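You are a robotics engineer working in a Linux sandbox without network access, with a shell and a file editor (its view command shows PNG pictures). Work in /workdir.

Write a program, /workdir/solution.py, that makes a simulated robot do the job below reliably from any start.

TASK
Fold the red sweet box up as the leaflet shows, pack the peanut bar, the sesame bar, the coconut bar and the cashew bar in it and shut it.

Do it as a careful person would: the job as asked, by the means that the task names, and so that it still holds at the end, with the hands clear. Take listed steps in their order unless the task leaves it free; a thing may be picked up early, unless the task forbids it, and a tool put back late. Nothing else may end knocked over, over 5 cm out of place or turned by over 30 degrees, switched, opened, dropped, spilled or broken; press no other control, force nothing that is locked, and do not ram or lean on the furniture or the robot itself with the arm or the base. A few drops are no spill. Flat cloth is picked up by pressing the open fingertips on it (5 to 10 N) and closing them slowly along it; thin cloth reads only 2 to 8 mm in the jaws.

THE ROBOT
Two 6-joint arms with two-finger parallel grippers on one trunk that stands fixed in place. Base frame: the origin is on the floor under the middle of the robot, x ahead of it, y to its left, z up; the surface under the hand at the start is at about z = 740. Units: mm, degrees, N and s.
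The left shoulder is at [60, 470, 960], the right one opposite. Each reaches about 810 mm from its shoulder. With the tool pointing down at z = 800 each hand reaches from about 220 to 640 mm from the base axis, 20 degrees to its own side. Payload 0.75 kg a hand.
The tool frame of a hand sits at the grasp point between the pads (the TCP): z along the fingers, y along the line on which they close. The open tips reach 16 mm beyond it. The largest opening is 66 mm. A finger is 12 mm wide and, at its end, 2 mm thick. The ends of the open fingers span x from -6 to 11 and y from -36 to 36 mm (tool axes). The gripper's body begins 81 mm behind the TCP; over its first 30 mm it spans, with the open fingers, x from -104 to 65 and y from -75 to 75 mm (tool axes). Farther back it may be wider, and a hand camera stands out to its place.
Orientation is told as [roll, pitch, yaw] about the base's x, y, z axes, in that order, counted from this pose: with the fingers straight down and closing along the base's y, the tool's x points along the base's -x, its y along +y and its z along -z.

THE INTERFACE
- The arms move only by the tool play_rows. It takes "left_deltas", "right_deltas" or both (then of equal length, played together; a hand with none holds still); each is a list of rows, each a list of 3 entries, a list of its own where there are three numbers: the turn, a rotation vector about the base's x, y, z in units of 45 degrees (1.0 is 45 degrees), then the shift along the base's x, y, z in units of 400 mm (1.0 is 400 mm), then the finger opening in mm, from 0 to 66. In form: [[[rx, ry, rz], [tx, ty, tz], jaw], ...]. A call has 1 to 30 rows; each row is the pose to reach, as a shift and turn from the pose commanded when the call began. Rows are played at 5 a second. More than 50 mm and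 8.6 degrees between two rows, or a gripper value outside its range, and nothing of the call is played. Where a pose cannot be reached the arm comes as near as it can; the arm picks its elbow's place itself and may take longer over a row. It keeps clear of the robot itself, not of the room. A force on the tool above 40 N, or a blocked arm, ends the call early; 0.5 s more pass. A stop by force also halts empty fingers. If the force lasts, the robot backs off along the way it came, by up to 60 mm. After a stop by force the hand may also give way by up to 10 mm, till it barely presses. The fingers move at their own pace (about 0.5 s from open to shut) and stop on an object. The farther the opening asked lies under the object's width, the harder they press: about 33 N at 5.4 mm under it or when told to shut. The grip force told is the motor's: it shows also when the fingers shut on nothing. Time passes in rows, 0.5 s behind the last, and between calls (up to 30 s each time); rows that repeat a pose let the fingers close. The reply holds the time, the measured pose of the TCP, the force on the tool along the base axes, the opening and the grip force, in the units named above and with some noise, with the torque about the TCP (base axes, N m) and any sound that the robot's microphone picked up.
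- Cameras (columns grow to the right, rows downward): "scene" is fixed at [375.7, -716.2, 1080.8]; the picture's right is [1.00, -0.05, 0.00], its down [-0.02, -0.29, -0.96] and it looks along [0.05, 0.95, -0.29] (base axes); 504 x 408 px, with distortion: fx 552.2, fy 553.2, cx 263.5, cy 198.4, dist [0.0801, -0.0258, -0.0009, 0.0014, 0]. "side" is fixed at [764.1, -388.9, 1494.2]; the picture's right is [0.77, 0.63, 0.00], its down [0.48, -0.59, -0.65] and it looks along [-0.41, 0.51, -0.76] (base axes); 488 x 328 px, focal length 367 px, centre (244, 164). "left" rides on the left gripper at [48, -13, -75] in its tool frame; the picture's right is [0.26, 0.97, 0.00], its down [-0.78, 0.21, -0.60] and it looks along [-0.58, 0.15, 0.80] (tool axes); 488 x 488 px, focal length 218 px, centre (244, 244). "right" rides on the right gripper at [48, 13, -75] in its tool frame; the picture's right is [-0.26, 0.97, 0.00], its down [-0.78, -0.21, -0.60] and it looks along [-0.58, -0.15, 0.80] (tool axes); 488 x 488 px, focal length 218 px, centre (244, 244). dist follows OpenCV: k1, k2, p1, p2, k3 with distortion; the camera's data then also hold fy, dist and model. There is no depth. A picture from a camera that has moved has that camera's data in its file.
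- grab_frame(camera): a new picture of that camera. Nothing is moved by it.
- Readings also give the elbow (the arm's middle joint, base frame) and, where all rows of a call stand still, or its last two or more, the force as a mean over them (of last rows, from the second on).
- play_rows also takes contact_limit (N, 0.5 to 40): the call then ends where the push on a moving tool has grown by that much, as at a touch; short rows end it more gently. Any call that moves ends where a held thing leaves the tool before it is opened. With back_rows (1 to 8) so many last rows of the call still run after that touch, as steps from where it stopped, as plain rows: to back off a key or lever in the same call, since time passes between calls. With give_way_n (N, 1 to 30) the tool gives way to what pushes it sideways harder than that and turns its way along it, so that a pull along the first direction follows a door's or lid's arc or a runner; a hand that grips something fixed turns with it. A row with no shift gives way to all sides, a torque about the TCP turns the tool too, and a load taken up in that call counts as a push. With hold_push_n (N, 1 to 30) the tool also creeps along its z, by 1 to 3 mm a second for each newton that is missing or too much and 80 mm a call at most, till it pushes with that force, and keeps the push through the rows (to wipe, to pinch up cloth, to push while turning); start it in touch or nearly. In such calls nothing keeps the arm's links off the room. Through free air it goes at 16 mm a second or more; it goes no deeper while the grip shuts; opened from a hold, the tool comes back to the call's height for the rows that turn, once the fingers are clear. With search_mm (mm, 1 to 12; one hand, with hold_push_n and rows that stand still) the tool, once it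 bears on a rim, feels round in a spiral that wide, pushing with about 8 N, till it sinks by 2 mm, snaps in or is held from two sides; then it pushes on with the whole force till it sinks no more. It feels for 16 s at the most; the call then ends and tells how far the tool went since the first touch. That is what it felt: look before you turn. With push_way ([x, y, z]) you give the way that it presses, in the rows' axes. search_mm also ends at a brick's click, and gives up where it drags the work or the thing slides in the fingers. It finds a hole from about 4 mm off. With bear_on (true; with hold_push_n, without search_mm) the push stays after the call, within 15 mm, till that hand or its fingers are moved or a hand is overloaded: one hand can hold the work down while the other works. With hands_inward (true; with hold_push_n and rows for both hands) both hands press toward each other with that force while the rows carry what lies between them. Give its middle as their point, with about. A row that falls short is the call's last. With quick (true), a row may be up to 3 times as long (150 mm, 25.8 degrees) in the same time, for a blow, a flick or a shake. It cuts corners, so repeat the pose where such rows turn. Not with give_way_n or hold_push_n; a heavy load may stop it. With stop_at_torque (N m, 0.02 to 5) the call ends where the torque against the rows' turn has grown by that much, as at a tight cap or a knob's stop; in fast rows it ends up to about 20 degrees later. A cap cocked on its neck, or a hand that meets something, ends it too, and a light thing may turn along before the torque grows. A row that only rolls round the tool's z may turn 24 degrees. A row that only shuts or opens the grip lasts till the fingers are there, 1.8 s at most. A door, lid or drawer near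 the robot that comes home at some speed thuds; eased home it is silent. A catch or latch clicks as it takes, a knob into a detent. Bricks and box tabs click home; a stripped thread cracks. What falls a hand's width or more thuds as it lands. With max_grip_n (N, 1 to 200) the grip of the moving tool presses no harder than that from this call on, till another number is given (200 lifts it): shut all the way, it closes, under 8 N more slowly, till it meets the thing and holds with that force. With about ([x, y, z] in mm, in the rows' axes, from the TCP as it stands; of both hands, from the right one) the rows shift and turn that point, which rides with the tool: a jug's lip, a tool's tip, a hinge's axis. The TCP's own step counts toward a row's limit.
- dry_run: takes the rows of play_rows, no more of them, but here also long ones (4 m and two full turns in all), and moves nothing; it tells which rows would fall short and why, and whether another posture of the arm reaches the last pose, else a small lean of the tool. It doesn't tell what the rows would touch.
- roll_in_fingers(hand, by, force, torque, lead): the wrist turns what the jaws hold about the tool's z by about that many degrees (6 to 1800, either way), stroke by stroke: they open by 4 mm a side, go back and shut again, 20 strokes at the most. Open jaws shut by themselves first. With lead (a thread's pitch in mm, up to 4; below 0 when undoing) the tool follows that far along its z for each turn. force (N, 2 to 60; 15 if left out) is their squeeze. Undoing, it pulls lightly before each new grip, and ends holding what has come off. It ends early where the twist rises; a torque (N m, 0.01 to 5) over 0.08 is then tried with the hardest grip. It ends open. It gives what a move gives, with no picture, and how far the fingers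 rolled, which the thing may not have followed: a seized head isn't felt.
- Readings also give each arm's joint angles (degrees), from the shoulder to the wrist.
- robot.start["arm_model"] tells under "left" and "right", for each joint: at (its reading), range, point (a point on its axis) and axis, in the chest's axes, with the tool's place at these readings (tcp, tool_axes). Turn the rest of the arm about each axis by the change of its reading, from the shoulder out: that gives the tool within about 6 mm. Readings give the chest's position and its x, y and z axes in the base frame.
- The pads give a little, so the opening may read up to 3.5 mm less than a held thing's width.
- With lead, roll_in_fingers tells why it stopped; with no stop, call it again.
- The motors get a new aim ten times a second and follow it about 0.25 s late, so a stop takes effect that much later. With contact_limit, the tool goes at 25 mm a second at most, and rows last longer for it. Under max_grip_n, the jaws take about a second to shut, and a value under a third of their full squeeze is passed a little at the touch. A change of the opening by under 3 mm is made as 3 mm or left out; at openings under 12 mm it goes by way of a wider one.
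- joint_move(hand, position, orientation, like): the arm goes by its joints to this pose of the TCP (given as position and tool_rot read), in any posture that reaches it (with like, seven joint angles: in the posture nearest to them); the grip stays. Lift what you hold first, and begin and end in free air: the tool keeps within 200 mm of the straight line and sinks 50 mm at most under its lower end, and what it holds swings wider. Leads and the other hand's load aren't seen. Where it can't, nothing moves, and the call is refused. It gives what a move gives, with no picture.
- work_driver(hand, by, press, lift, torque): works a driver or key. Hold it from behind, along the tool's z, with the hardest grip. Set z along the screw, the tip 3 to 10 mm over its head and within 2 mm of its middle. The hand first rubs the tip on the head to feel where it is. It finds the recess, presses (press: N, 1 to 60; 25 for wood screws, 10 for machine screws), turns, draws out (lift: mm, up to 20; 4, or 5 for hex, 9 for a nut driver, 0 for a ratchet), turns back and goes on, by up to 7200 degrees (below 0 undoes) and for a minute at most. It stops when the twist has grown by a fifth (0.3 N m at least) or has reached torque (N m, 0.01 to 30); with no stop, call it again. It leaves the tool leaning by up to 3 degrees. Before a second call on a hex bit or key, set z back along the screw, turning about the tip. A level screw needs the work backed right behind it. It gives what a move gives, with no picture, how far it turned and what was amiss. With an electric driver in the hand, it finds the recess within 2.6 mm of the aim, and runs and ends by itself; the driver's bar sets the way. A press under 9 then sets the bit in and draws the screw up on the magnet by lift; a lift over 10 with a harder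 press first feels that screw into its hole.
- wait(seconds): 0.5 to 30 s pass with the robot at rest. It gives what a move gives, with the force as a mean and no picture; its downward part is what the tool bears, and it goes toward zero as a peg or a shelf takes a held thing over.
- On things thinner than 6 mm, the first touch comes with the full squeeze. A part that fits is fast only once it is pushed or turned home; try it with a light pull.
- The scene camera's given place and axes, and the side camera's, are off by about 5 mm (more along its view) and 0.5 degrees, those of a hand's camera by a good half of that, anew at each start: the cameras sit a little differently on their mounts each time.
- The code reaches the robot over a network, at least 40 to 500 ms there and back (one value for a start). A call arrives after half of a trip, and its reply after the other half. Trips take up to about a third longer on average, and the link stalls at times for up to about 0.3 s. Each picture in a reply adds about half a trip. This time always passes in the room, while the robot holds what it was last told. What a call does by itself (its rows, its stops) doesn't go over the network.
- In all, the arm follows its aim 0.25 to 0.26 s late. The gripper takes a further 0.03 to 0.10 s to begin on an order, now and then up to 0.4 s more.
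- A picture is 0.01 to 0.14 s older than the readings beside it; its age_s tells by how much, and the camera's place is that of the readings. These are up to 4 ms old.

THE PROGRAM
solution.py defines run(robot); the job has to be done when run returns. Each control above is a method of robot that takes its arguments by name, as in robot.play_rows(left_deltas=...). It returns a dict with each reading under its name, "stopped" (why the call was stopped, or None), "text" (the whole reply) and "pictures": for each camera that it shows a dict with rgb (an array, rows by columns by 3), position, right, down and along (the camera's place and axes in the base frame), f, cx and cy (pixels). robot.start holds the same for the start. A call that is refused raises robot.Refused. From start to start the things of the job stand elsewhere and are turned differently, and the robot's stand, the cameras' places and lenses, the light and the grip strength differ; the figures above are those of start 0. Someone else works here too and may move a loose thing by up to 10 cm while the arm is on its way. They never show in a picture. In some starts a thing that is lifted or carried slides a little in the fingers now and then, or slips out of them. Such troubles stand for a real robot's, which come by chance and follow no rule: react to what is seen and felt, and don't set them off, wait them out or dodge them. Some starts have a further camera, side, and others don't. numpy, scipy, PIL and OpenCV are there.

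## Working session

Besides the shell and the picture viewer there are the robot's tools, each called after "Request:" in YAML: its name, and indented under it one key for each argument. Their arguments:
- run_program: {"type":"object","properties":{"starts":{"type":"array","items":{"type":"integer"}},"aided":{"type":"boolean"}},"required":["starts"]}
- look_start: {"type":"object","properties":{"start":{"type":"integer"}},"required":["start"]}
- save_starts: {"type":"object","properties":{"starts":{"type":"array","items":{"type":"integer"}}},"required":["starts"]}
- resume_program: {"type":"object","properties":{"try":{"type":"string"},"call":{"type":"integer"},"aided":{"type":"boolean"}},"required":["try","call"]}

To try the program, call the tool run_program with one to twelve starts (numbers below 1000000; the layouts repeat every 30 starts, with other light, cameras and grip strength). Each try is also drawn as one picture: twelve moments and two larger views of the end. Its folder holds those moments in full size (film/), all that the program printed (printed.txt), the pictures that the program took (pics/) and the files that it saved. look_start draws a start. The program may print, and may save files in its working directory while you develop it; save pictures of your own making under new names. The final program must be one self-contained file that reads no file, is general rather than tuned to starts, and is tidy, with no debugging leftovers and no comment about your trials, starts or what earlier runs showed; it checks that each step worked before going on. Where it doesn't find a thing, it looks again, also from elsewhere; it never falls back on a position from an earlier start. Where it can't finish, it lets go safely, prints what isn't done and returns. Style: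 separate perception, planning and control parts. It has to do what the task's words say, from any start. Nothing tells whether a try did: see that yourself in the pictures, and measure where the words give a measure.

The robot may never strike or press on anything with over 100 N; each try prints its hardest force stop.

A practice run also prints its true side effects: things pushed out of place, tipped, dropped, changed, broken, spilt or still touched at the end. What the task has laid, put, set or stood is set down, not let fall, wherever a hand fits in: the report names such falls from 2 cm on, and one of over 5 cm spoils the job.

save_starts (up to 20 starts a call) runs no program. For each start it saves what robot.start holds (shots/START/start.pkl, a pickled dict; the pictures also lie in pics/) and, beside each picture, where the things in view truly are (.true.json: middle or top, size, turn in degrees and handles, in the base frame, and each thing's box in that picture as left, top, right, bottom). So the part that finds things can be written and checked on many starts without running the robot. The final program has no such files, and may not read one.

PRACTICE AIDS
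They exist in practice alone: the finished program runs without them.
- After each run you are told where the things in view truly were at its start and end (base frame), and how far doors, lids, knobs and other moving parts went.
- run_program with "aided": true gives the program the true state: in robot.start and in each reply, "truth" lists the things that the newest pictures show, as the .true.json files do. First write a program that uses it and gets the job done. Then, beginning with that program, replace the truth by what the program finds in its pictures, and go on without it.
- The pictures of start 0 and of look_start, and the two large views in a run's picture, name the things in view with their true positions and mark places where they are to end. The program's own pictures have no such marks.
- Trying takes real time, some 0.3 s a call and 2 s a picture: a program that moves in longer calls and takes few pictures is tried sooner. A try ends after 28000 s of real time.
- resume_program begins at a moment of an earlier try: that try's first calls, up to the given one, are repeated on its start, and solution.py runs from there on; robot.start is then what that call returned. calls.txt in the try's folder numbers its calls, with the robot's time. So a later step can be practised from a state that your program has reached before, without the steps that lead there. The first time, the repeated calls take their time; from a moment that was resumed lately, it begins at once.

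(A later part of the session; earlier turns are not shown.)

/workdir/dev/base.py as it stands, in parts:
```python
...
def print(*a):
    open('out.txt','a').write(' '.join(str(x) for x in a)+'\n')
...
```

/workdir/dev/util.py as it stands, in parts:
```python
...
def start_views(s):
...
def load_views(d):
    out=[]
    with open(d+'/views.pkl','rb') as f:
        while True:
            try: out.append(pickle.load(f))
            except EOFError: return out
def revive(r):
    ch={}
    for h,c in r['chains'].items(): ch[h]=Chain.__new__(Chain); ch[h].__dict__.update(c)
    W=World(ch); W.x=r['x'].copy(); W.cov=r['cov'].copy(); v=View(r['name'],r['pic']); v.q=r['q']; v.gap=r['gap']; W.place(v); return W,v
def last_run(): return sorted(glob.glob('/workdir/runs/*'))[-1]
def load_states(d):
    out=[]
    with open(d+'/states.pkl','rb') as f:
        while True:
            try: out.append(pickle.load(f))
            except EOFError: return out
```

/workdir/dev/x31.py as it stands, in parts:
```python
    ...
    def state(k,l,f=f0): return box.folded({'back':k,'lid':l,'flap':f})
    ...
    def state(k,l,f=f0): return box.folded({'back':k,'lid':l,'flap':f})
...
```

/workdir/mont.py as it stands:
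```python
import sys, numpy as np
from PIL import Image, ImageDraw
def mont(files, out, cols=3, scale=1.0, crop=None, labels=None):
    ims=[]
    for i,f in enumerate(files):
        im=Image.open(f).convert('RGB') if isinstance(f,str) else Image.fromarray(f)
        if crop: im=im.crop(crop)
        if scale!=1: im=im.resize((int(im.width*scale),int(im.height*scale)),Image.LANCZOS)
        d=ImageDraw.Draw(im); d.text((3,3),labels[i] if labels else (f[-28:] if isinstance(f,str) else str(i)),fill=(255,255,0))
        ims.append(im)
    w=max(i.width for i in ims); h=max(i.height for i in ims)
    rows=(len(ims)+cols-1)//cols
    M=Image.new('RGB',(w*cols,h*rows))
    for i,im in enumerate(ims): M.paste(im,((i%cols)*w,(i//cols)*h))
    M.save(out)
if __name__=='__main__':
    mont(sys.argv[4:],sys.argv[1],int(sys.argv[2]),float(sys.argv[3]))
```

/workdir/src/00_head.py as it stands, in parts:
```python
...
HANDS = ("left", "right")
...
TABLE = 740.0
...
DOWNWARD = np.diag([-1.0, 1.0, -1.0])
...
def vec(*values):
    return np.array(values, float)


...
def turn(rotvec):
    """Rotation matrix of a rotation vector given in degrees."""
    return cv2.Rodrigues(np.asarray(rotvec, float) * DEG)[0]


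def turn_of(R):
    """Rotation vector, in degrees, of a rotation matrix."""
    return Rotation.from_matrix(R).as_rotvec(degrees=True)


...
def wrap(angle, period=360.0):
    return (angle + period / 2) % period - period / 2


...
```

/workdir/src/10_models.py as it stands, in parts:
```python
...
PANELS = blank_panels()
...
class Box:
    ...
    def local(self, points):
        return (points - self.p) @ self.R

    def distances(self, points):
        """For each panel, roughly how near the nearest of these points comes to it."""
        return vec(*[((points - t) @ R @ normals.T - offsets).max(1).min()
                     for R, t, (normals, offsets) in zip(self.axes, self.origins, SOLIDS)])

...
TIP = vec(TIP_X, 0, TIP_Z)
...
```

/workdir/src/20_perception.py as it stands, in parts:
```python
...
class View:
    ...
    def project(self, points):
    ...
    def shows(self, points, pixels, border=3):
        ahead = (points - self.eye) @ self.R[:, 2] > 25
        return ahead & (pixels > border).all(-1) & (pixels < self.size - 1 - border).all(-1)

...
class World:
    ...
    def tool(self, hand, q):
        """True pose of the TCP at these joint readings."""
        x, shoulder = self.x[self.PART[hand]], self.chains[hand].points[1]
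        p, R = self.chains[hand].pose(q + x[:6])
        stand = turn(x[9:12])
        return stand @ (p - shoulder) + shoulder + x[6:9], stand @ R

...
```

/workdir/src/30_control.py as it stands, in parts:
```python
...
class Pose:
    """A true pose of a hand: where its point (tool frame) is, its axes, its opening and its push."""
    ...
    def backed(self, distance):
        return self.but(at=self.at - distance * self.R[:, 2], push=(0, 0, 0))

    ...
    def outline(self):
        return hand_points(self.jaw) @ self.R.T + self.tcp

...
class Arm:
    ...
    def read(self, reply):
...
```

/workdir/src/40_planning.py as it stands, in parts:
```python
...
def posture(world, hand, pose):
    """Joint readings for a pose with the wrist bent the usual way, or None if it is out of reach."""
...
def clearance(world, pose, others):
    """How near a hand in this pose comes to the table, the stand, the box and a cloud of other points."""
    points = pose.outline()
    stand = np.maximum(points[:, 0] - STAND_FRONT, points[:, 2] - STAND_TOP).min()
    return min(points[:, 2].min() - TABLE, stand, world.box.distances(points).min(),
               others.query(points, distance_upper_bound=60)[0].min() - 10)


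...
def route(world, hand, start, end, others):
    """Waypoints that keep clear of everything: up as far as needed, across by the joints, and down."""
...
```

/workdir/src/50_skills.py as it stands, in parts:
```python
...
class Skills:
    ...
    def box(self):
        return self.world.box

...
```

View /workdir/runs/046_start2/film.png

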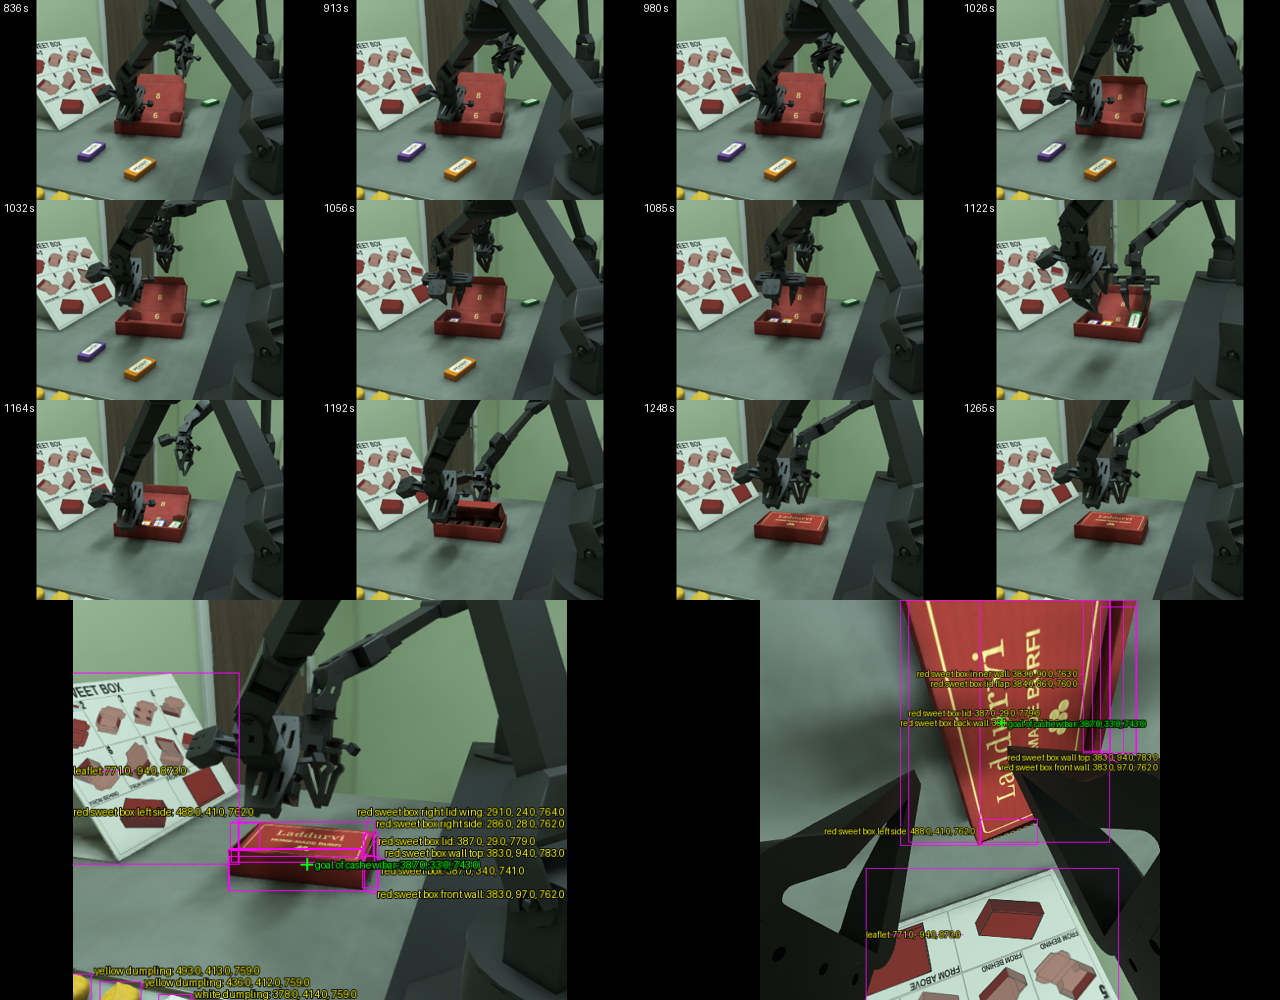

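```bash
cd /workdir && cat > dev/an21.py <<'E'
exec(open('/workdir/dev/util.py').read())
V=load_views(last_run())
for r in V:
    if 484<r['n']<530:
        W,v=revive(r); print(r['n'],r['name'],W.box.state[[0,1,5]],W.box['back'],W.box['lid'],W.box['flap'])
for s in range(30):
    d,ch,vs,T=start_views(s); b=T['red sweet box']; m=-1 if b['centre'][1]>0 else 1
    f=lambda t:f"({t['centre'][0]:.0f},{m*t['centre'][1]:.0f})"
    print(s,'M' if m<0 else ' ',f(b),f"{m*wrap(b['yaw']+90):.0f}",*[n[:2]+f(T[n+' bar']) if n+' bar' in T else n[:2]+'?' for n in('peanut','sesame','coconut','cashew')],*[n.split()[-1][:4]+f(t)+(str(np.int32(t['size'])) if 'dump' not in n else '') for n,t in T.items() if 'box' not in n and 'bar' not in n and 'dumpl' not in n],[v.name[0:2] for v in vs if v.name=='side'])
E
python3 dev/an21.py; cat dev/ortho2.py
```

```text
486 right [402.18   0.82 -81.82] 43.0 9.0 56.0
487 side [402.18   0.82 -81.82] 43.0 9.0 56.0
488 scene [402.18   0.82 -81.82] 43.0 9.0 56.0
490 right [399.     5.73 -82.23] 40.68681383174989 5.676568057174339 63.14153153775797
491 side [399.     5.73 -82.23] 40.68681383174989 5.676568057174339 63.14153153775797
492 scene [399.     5.73 -82.23] 40.68681383174989 5.676568057174339 63.14153153775797
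493 scene [398.04   6.38 -81.99] 40.575529497810905 4.919885458503391 62.958810836823275
504 scene [398.04   6.38 -81.99] 40.575529497810905 4.919885458503391 62.958810836823275
505 scene [398.04   6.38 -81.99] 40.575529497810905 4.919885458503391 62.958810836823275
519 scene [398.04   6.38 -81.99] 40.575529497810905 4.919885458503391 62.958810836823275
520 scene [398.04   6.38 -81.99] 40.575529497810905 4.919885458503391 62.958810836823275
0 M (389,-110) -20 pe(467,-295) se(582,-400) co(348,155) ca(483,179) ['si']
1 M (365,-93) 11 pe(340,-356) se(462,-325) co(343,159) ca(431,179) ['si']
2   (380,-21) -1 pe(338,253) se(489,209) co(281,-263) ca(376,-287) ['si']
3 M (359,-85) 2 pe(429,-305) se(528,-328) co(351,112) ca(455,186) ['si']
4 M (355,-31) -38 pe(275,-224) se(330,-362) co(242,190) ca(519,247) ['si']
5 M (342,-26) 28 pe(287,-240) se(533,-224) co(378,285) ca(479,199) ['si']
6 M (346,-89) 28 pe(360,-399) se(237,-364) co(307,167) ca(420,109) ['si']
7 M (363,-121) 19 pe(457,-369) se(279,-307) co(277,192) ca(454,88) ['si']
8 M (413,-86) 67 pe(277,-374) se(458,-350) co(417,222) ca(270,119) ['si']
9 M (366,-148) 37 pe(487,-382) se(329,-418) co(301,80) ca(527,116) ['si']
10   (439,-52) 114 pe(255,286) se(358,290) co(302,-238) ca(592,-231) ['si']
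11 M (350,-56) 22 pe(228,-425) se(326,-358) co(252,176) ca(499,181) ['si']
12 M (353,-50) 16 pe(467,-269) se(563,-250) co(259,171) ca(601,224) ['si']
13 M (322,-28) 29 pe(273,-272) se(438,-254) co(405,243) ca(490,216) ['si']
14   (292,-32) 8 pe(351,216) se(505,207) co(395,-333) ca(296,-227) ['si']
15 M (316,-74) -12 pe(336,-349) se(290,-230) co(233,205) ca(518,223) ['si']
16 M (354,-118) 27 pe(350,-354) se(484,-291) co(344,213) ca(346,130) ['si']
17   (400,-85) 24 pe(541,119) se(338,170) co(338,-301) ca(452,-342) ['si']
18 M (378,-71) 15 pe(356,-250) se(327,-336) co(567,181) ca(423,250) ['si']
19 M (346,-94) 13 pe(307,-366) se(524,-387) co(266,166) ca(385,153) ['si']
20   (349,-66) -1 pe(324,150) se(482,143) co(248,-299) ca(486,-267) ['si']
21 M (370,-122) 6 pe(362,-367) se(544,-317) co(533,137) ca(328,146) ['si']
22   (367,-60) 16 pe(573,139) se(425,207) co(319,-379) ca(394,-279) ['si']
23 M (305,-6) 31 pe(573,-299) se(274,-286) co(321,261) ca(513,170) ['si']
24 M (308,-132) 34 pe(291,-320) se(498,-399) co(528,86) ca(359,91) ['si']
25 M (351,-44) 16 pe(271,-308) se(324,-227) co(281,261) ca(391,201) ['si']
26 M (320,-53) 17 pe(361,-262) se(473,-351) co(241,235) ca(370,224) ['si']
27   (351,-10) 7 pe(474,266) se(295,314) co(263,-213) ca(411,-240) ['si']
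28 M (345,-121) -5 pe(269,-333) se(532,-318) co(284,104) ca(482,112) ['si']
29 M (348,-6) 7 pe(595,-330) se(360,-319) co(364,196) ca(492,260) ['si']
exec(open('/workdir/dev/util.py').read())
ims=[];labs=[]
for s in map(int,sys.argv[1:]):
    d,ch,vs,T=start_views(s); c=4.
    y,x=np.meshgrid(np.arange(560,-520,-c),np.arange(760,140,-c)); P=np.stack([x,y,np.full_like(x,TABLE)],-1)
    im=np.zeros(x.shape+(3,),np.uint8)
    for name in ('scene','side','left','right'):
        for v in vs:
            if v.name!=name: continue
            px=v.project(P); ok=v.shows(P,px)&(sample(v.light,px)>v.dark*1.2)
            if name in HANDS: ok&=im.sum(-1)==0
            im[ok]=cv2.remap(v.rgb,px[...,0].astype(np.float32),px[...,1].astype(np.float32),cv2.INTER_LINEAR)[ok]
    for g in (-300,0,300): im[:,int((560-g)/c)]=(255,255,0)
    for g in (200,600): im[int((760-g)/c)]=(255,255,0)
    ims.append(im); labs.append(str(s))
mont(ims,'/workdir/tmp/o.png',5,labels=labs)
```

```bash
cd /workdir && cat > dev/an22.py <<'E'
exec(open('/workdir/dev/util.py').read())
V=load_views(last_run()); S=load_states(last_run())
r=[r for r in V if r['n']==520][0]; W,v=revive(r); box=W.box
for s in S:
    if 515<s['n']<527: print(s['n'],[(h,np.int32(s[h]['q']),np.int32(s[h]['w'][:3]),s[h]['moved']) for h in HANDS])
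q0=r['qs']['right'][0]; q1=[s for s in S if s['n']==521][0]['right']['q']
def P(q,jaw): p,R=W.tool('right',q); return Pose(p+R@TIP,R,jaw)
a,b=P(q0,26),P(q1,52).backed(30); far=np.array([[0,0,9999.]])
print(clearance(W,a,cKDTree(far)),clearance(W,b,cKDTree(far)))
for p in route(W,'right',a,b,far): d=box.distances(p.outline()); print(box.local(p.at),turn_of(p.R@DOWNWARD.T),list(PANELS)[d.argmin()],d.min(),np.int32(posture(W,'right',p)))
E
python3 dev/an22.py; sed -n '517,524p' runs/046_start2/calls.txt
```

```text
516 [('left', array([ 48,  48,  75,  17,  37, 130], dtype=int32), array([ 6, -5, -2], dtype=int32), True), ('right', array([ 48,  32,  70, -12,  88,  40], dtype=int32), array([0, 0, 0], dtype=int32), False)]
517 [('left', array([ 48,  48,  75,  18,  37, 130], dtype=int32), array([ 2, -3,  7], dtype=int32), True), ('right', array([ 48,  32,  70, -12,  88,  40], dtype=int32), array([0, 0, 0], dtype=int32), False)]
518 [('left', array([ 48,  41,  74,  15,  46, 133], dtype=int32), array([ 0,  1, -2], dtype=int32), True), ('right', array([ 48,  32,  70, -12,  88,  40], dtype=int32), array([0, 0, 0], dtype=int32), False)]
521 [('left', array([ 48,  41,  73,  14,  45, 134], dtype=int32), array([ 1, -2, -1], dtype=int32), False), ('right', array([ 42,  20, 126,  -4,  53, -13], dtype=int32), array([ 2,  2, -2], dtype=int32), True)]
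522 [('left', array([ 48,  41,  73,  14,  45, 134], dtype=int32), array([ 1, -1, -1], dtype=int32), False), ('right', array([ 42,  20, 125,  -4,  54, -13], dtype=int32), array([1, 1, 0], dtype=int32), True)]
523 [('left', array([ 48,  41,  73,  14,  45, 134], dtype=int32), array([ 2, -1, -1], dtype=int32), False), ('right', array([ 42,  24, 125,  -4,  51, -12], dtype=int32), array([-3, -2, -2], dtype=int32), True)]
524 [('left', array([ 48,  41,  73,  14,  45, 133], dtype=int32), array([ 2, -1, -1], dtype=int32), False), ('right', array([ 42,  24, 125,  -5,  50, -12], dtype=int32), array([4, 4, 2], dtype=int32), True)]
525 [('left', array([ 48,  41,  73,  15,  45, 133], dtype=int32), array([ 1, -1,  0], dtype=int32), False), ('right', array([ 42,  13, 124,  -3,  61, -14], dtype=int32), array([ 0,  0, -7], dtype=int32), True)]
526 [('left', array([ 30,   7, 117,  32,  46,   5], dtype=int32), array([2, 0, 1], dtype=int32), True), ('right', array([ 42,  13, 124,  -3,  61, -14], dtype=int32), array([ 0,  0, -6], dtype=int32), False)]
25.81738601628473 6.395089132123571
[157.84 -24.56 166.45] [-19.26  -2.28   8.38] flap 25.81738601628473 [ 48  32  70 -12  88  40]
[180.39 -31.03 164.33] [-19.17  -0.83  11.16] flap 16.641097943952218 [ 46  29  77 -11  85  36]
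[203.06 -39.72 161.57] [-18.97   0.62  13.89] flap 11.397003979826707 [ 45  25  83 -11  82  32]
[225.67 -50.61 158.17] [-18.66   2.06  16.59] flap 22.452262846279318 [ 43  22  89 -10  80  28]
[248.02 -63.66 154.13] [-18.24   3.49  19.24] flap 31.653762265681394 [ 41  19  95 -10  77  24]
[269.93 -78.83 149.45] [-17.7    4.89  21.86] flap 44.09272905916825 [ 39  15 102 -10  75  20]
[291.24 -96.05 144.13] [-17.06   6.25  24.43] flap 55.02687687262812 [ 37  12 108  -9  72  16]
[ 311.76 -115.24  138.18] [-16.32   7.57  26.96] flap 57.242586965089 [ 36   8 114  -9  69  12]
[ 302.11 -136.55  127.89] [-15.17  11.62  37.85] flap 50.21902519226444 [ 38   9 116  -7  69   3]
[ 294.2  -158.38  118.52] [-13.66  15.65  48.62] flap 38.23047526628517 [ 40   9 119  -5  69  -5]
[ 288.02 -180.56  110.05] [-11.76  19.65  59.23] flap 27.979711463165756 [ 43   9 121  -3  69 -14]
[ 288.02 -180.57   57.97] [-11.76  19.65  59.23] flap 6.395089132123571 [ 43  17 123  -4  59 -13]
517 1081.2 s play_rows
518 1084.0 s play_rows
519 1084.2 s grab_frame
520 1084.6 s grab_frame
521 1090.2 s play_rows
522 1091.7 s play_rows
523 1093.7 s play_rows
524 1095.8 s play_rows
```

```bash
cd /workdir && rm -f tmp/*.png && cat > dev/m1.py <<'E'
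exec(open('/workdir/dev/util.py').read())
ims=[];labs=[]
for s in range(0,30):
    d,ch,vs,T=start_views(s); v=[v for v in vs if v.name=='scene'][0]
    ims.append(cv2.resize(v.rgb,(300,243),interpolation=cv2.INTER_AREA)); labs.append(str(s))
mont(ims,'/workdir/tmp/o.png',6,labels=labs)
E
python3 dev/m1.py
```

```text
(no output)
```

View /workdir/tmp/o.png

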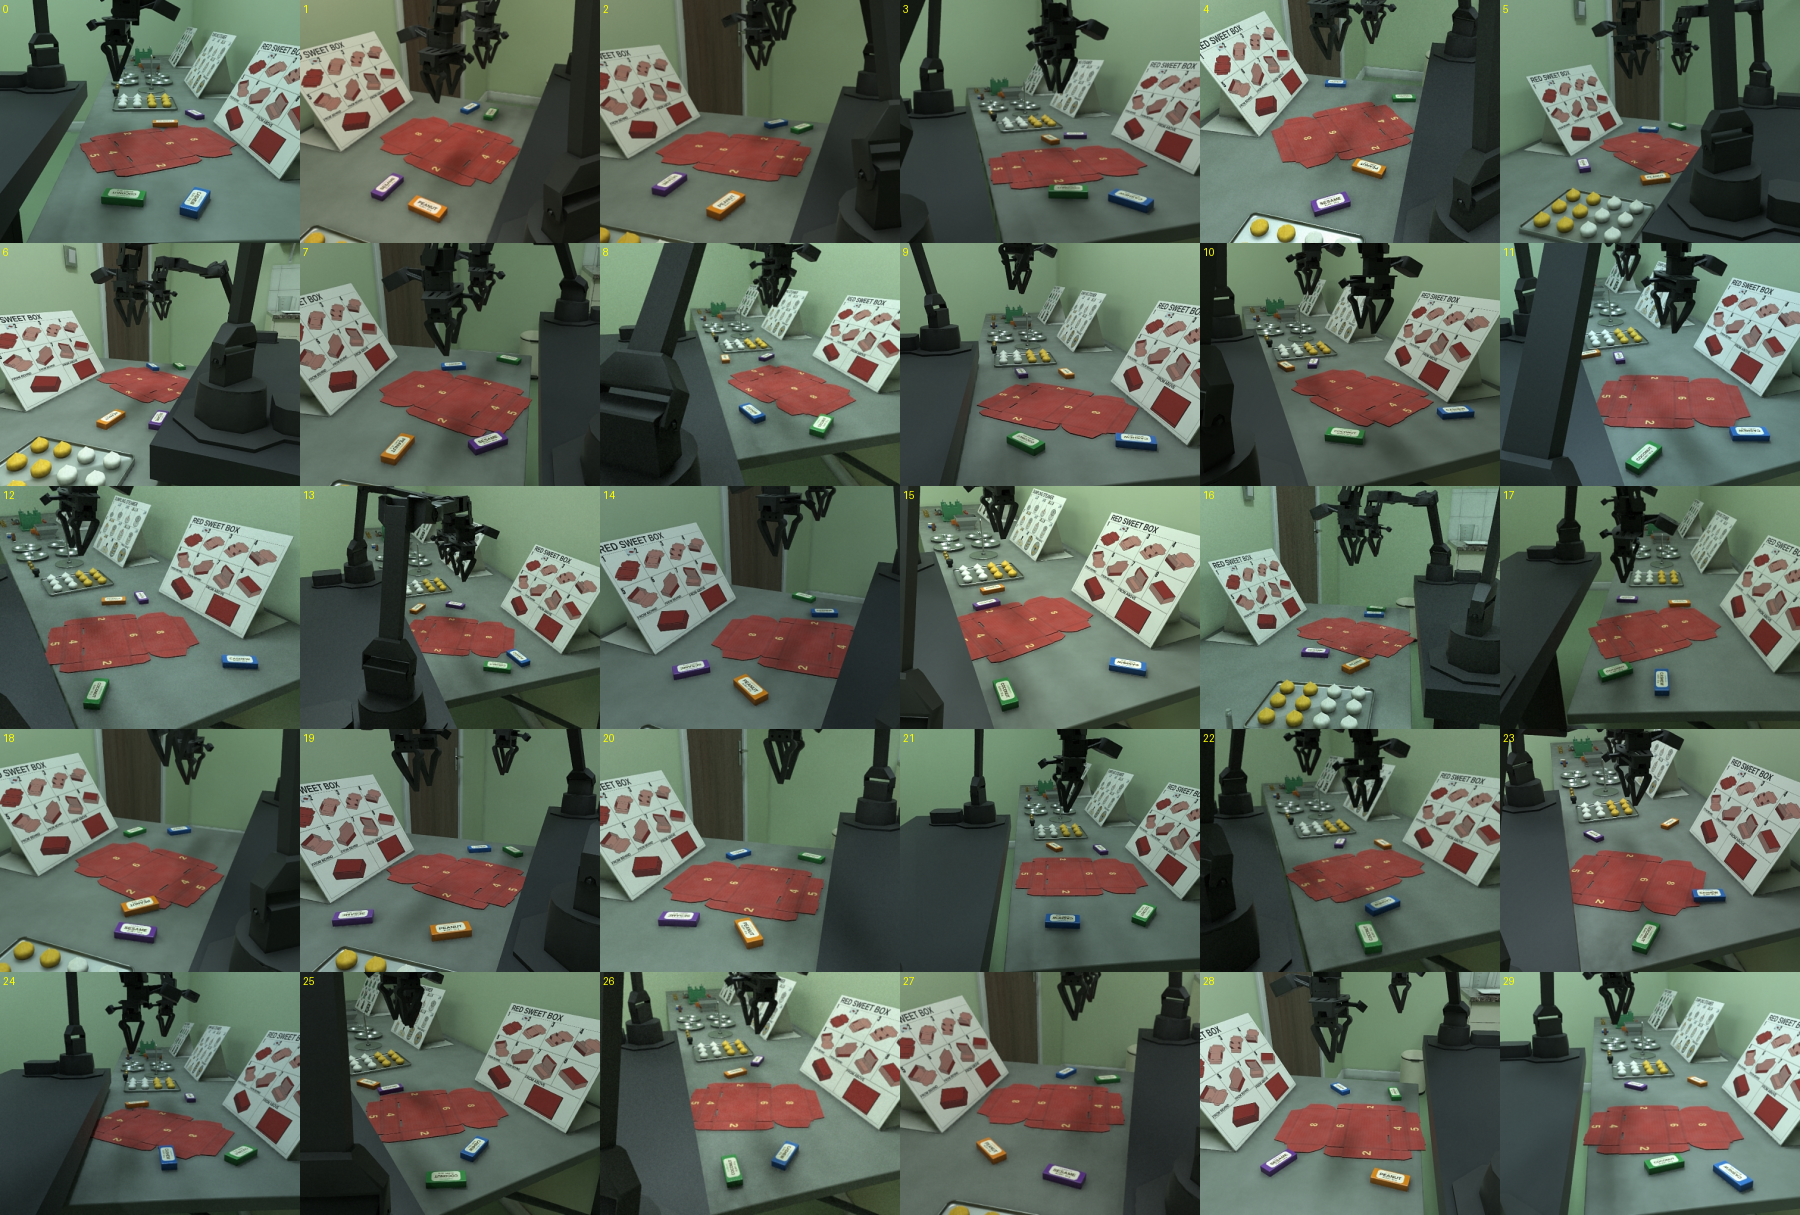

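```bash
cd /workdir && rm -f tmp/*.png && cat > dev/m2.py <<'E'
exec(open('/workdir/dev/util.py').read())
ims=[];labs=[]; stats={}
for s in range(0,40):
    d,ch,vs,T=start_views(s)
    for v in vs:
        for n in ('peanut','sesame','coconut','cashew'):
            t=T.get(n+' bar')
            if not t: continue
            c=vec(*t['centre']); px=v.project(c)
            if not v.shows(c,px,20): continue
            r=int(60*v.focal[0]/((c-v.eye)@v.R[:,2])); im=cv2.getRectSubPix(v.rgb,(2*r,2*r),tuple(map(float,px)))
            if s in (1,6,13,17,22,35): ims.append(cv2.resize(im,(130,130),interpolation=cv2.INTER_CUBIC)); labs.append(f'{s}{v.name[:2]}')
mont(ims,'/workdir/tmp/o.png',12,labels=labs); print(T['peanut bar'])
E
python3 dev/m2.py
```

```text
{'name': 'peanut bar', 'centre': [487.0, 382.0, 748.0], 'size': [82.0, 34.0, 17.0], 'yaw': 98.0, 'tilt': 0, 'foot_top_z': [740.0, 757.0], 'box': [208, 150, 265, 182]}
```

View /workdir/tmp/o.png

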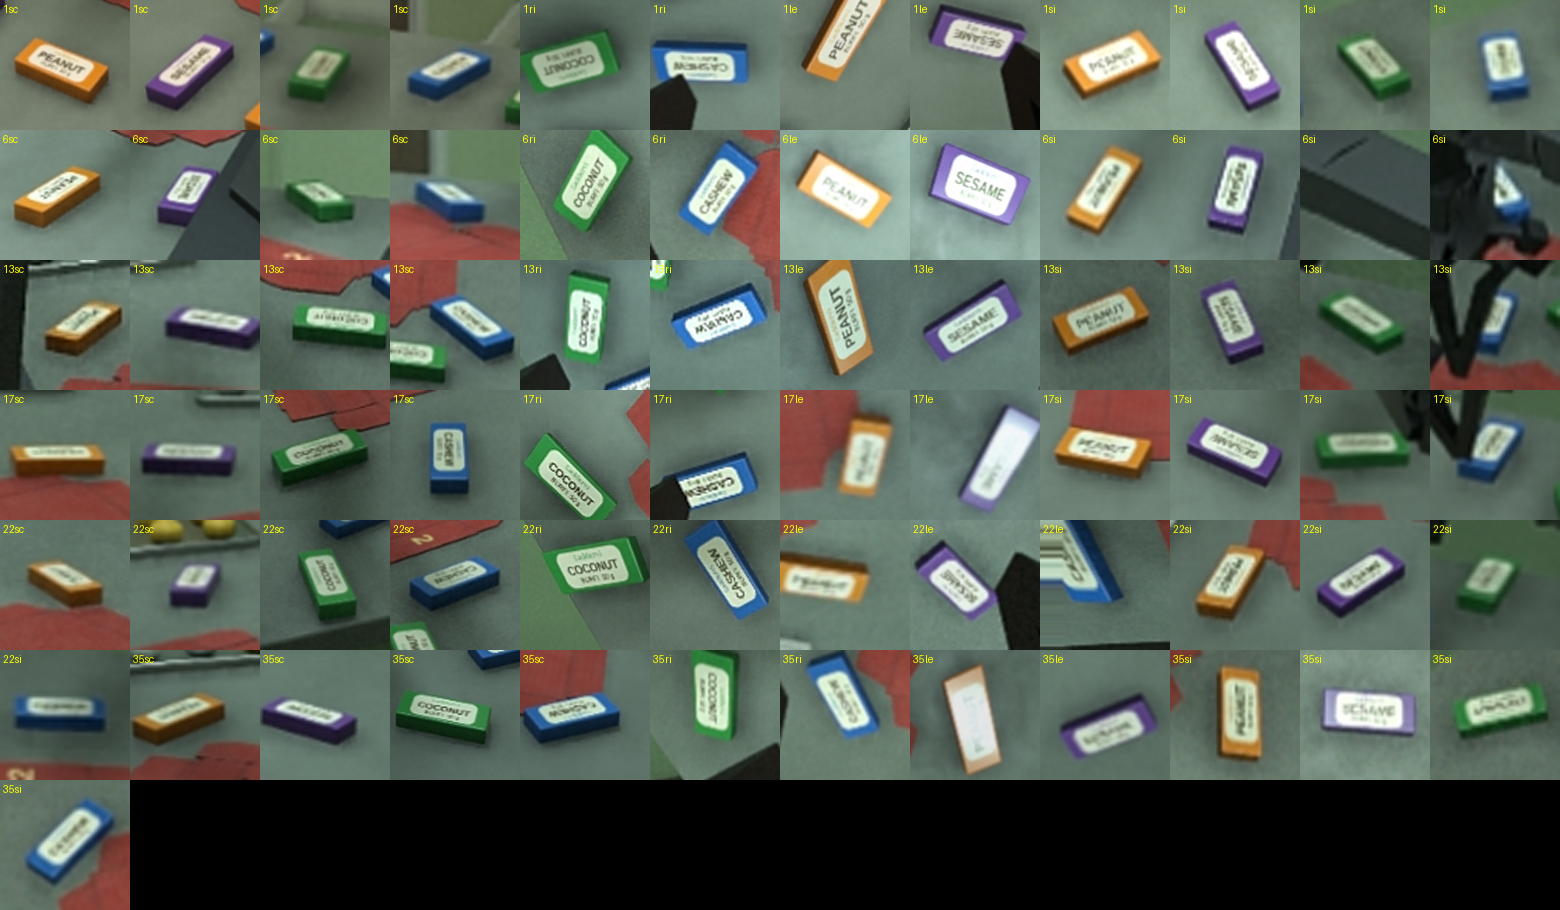

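```bash
cd /workdir && rm -f tmp/*.png && cat > dev/m3.py <<'E'
exec(open('/workdir/dev/util.py').read())
ims=[];labs=[]; H={}
for s in range(0,40):
    d,ch,vs,T=start_views(s)
    for v in vs:
        x,y=np.meshgrid(np.arange(220,600,10.),np.arange(-400,400,10.)); P=np.stack([x,y,0*x+TABLE],-1).reshape(-1,3); px=v.project(P); px=px[v.shows(P,px)]
        c=v.image[np.int32(px[:,1]),np.int32(px[:,0])]; c=c[(c.max(1)>v.dark*1.3)&(c.min(1)>0.7*c.max(1))]; g=np.median(c/c.mean(1,keepdims=True),0)
        hsv=cv2.cvtColor((v.image/g/255).astype(np.float32),cv2.COLOR_RGB2HSV)
        for n in ('peanut','sesame','coconut','cashew'):
            t=T.get(n+' bar')
            if not t or v.name in HANDS and 0: continue
            c=vec(*t['centre']); px=v.project(c)
            if not v.shows(c,px,25): continue
            r=int(50*v.focal[0]/((c-v.eye)@v.R[:,2])); w=hsv[max(0,int(px[1])-r):int(px[1])+r,max(0,int(px[0])-r):int(px[0])+r].reshape(-1,3)
            h0={'peanut':28,'sesame':272,'coconut':125,'cashew':215}[n]; w=w[(np.abs(wrap(w[:,0]-h0))<(14 if n=='peanut' else 30))&(w[:,1]>0.2)&(w[:,2]*255>v.dark)]
            if len(w)>20: H.setdefault(n,[]).append(np.median(w,0))
            if v.name=='side' and len(ims)<16 and s%3==0:
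                a,b=np.meshgrid(np.arange(-55,55,1/3),np.arange(-30,30,1/3)); P=np.stack([a,b,0*a+9],-1)@turn((0,0,t['yaw'])).T+c; px=v.project(P).astype(np.float32)
                im=cv2.remap(v.rgb,px[...,0],px[...,1],cv2.INTER_CUBIC); im[::30,::30]=(255,0,0); ims.append(im); labs.append(str(s))
for n,h in H.items(): print(n,len(h),np.percentile(h,(2,10,50,90,98),axis=0).T.tolist())
mont(ims,'/workdir/tmp/o.png',4,labels=labs)
E
python3 dev/m3.py | sed -E 's/([0-9]\.[0-9]{2})[0-9]+/\1/g'
```

```text
peanut 120 [[17.15, 19.89, 23.50, 25.24, 25.92], [0.34, 0.40, 0.53, 0.70, 0.73], [0.30, 0.37, 0.57, 0.78, 0.87]]
sesame 120 [[268.16, 269.01, 270.65, 272.07, 278.03], [0.26, 0.32, 0.40, 0.49, 0.52], [0.21, 0.23, 0.43, 0.59, 0.67]]
coconut 117 [[123.46, 127.55, 129.70, 131.76, 133.93], [0.29, 0.35, 0.42, 0.50, 0.52], [0.20, 0.22, 0.38, 0.48, 0.56]]
cashew 120 [[216.65, 217.14, 219.49, 221.69, 222.88], [0.36, 0.42, 0.56, 0.65, 0.68], [0.22, 0.28, 0.44, 0.60, 0.68]]
```

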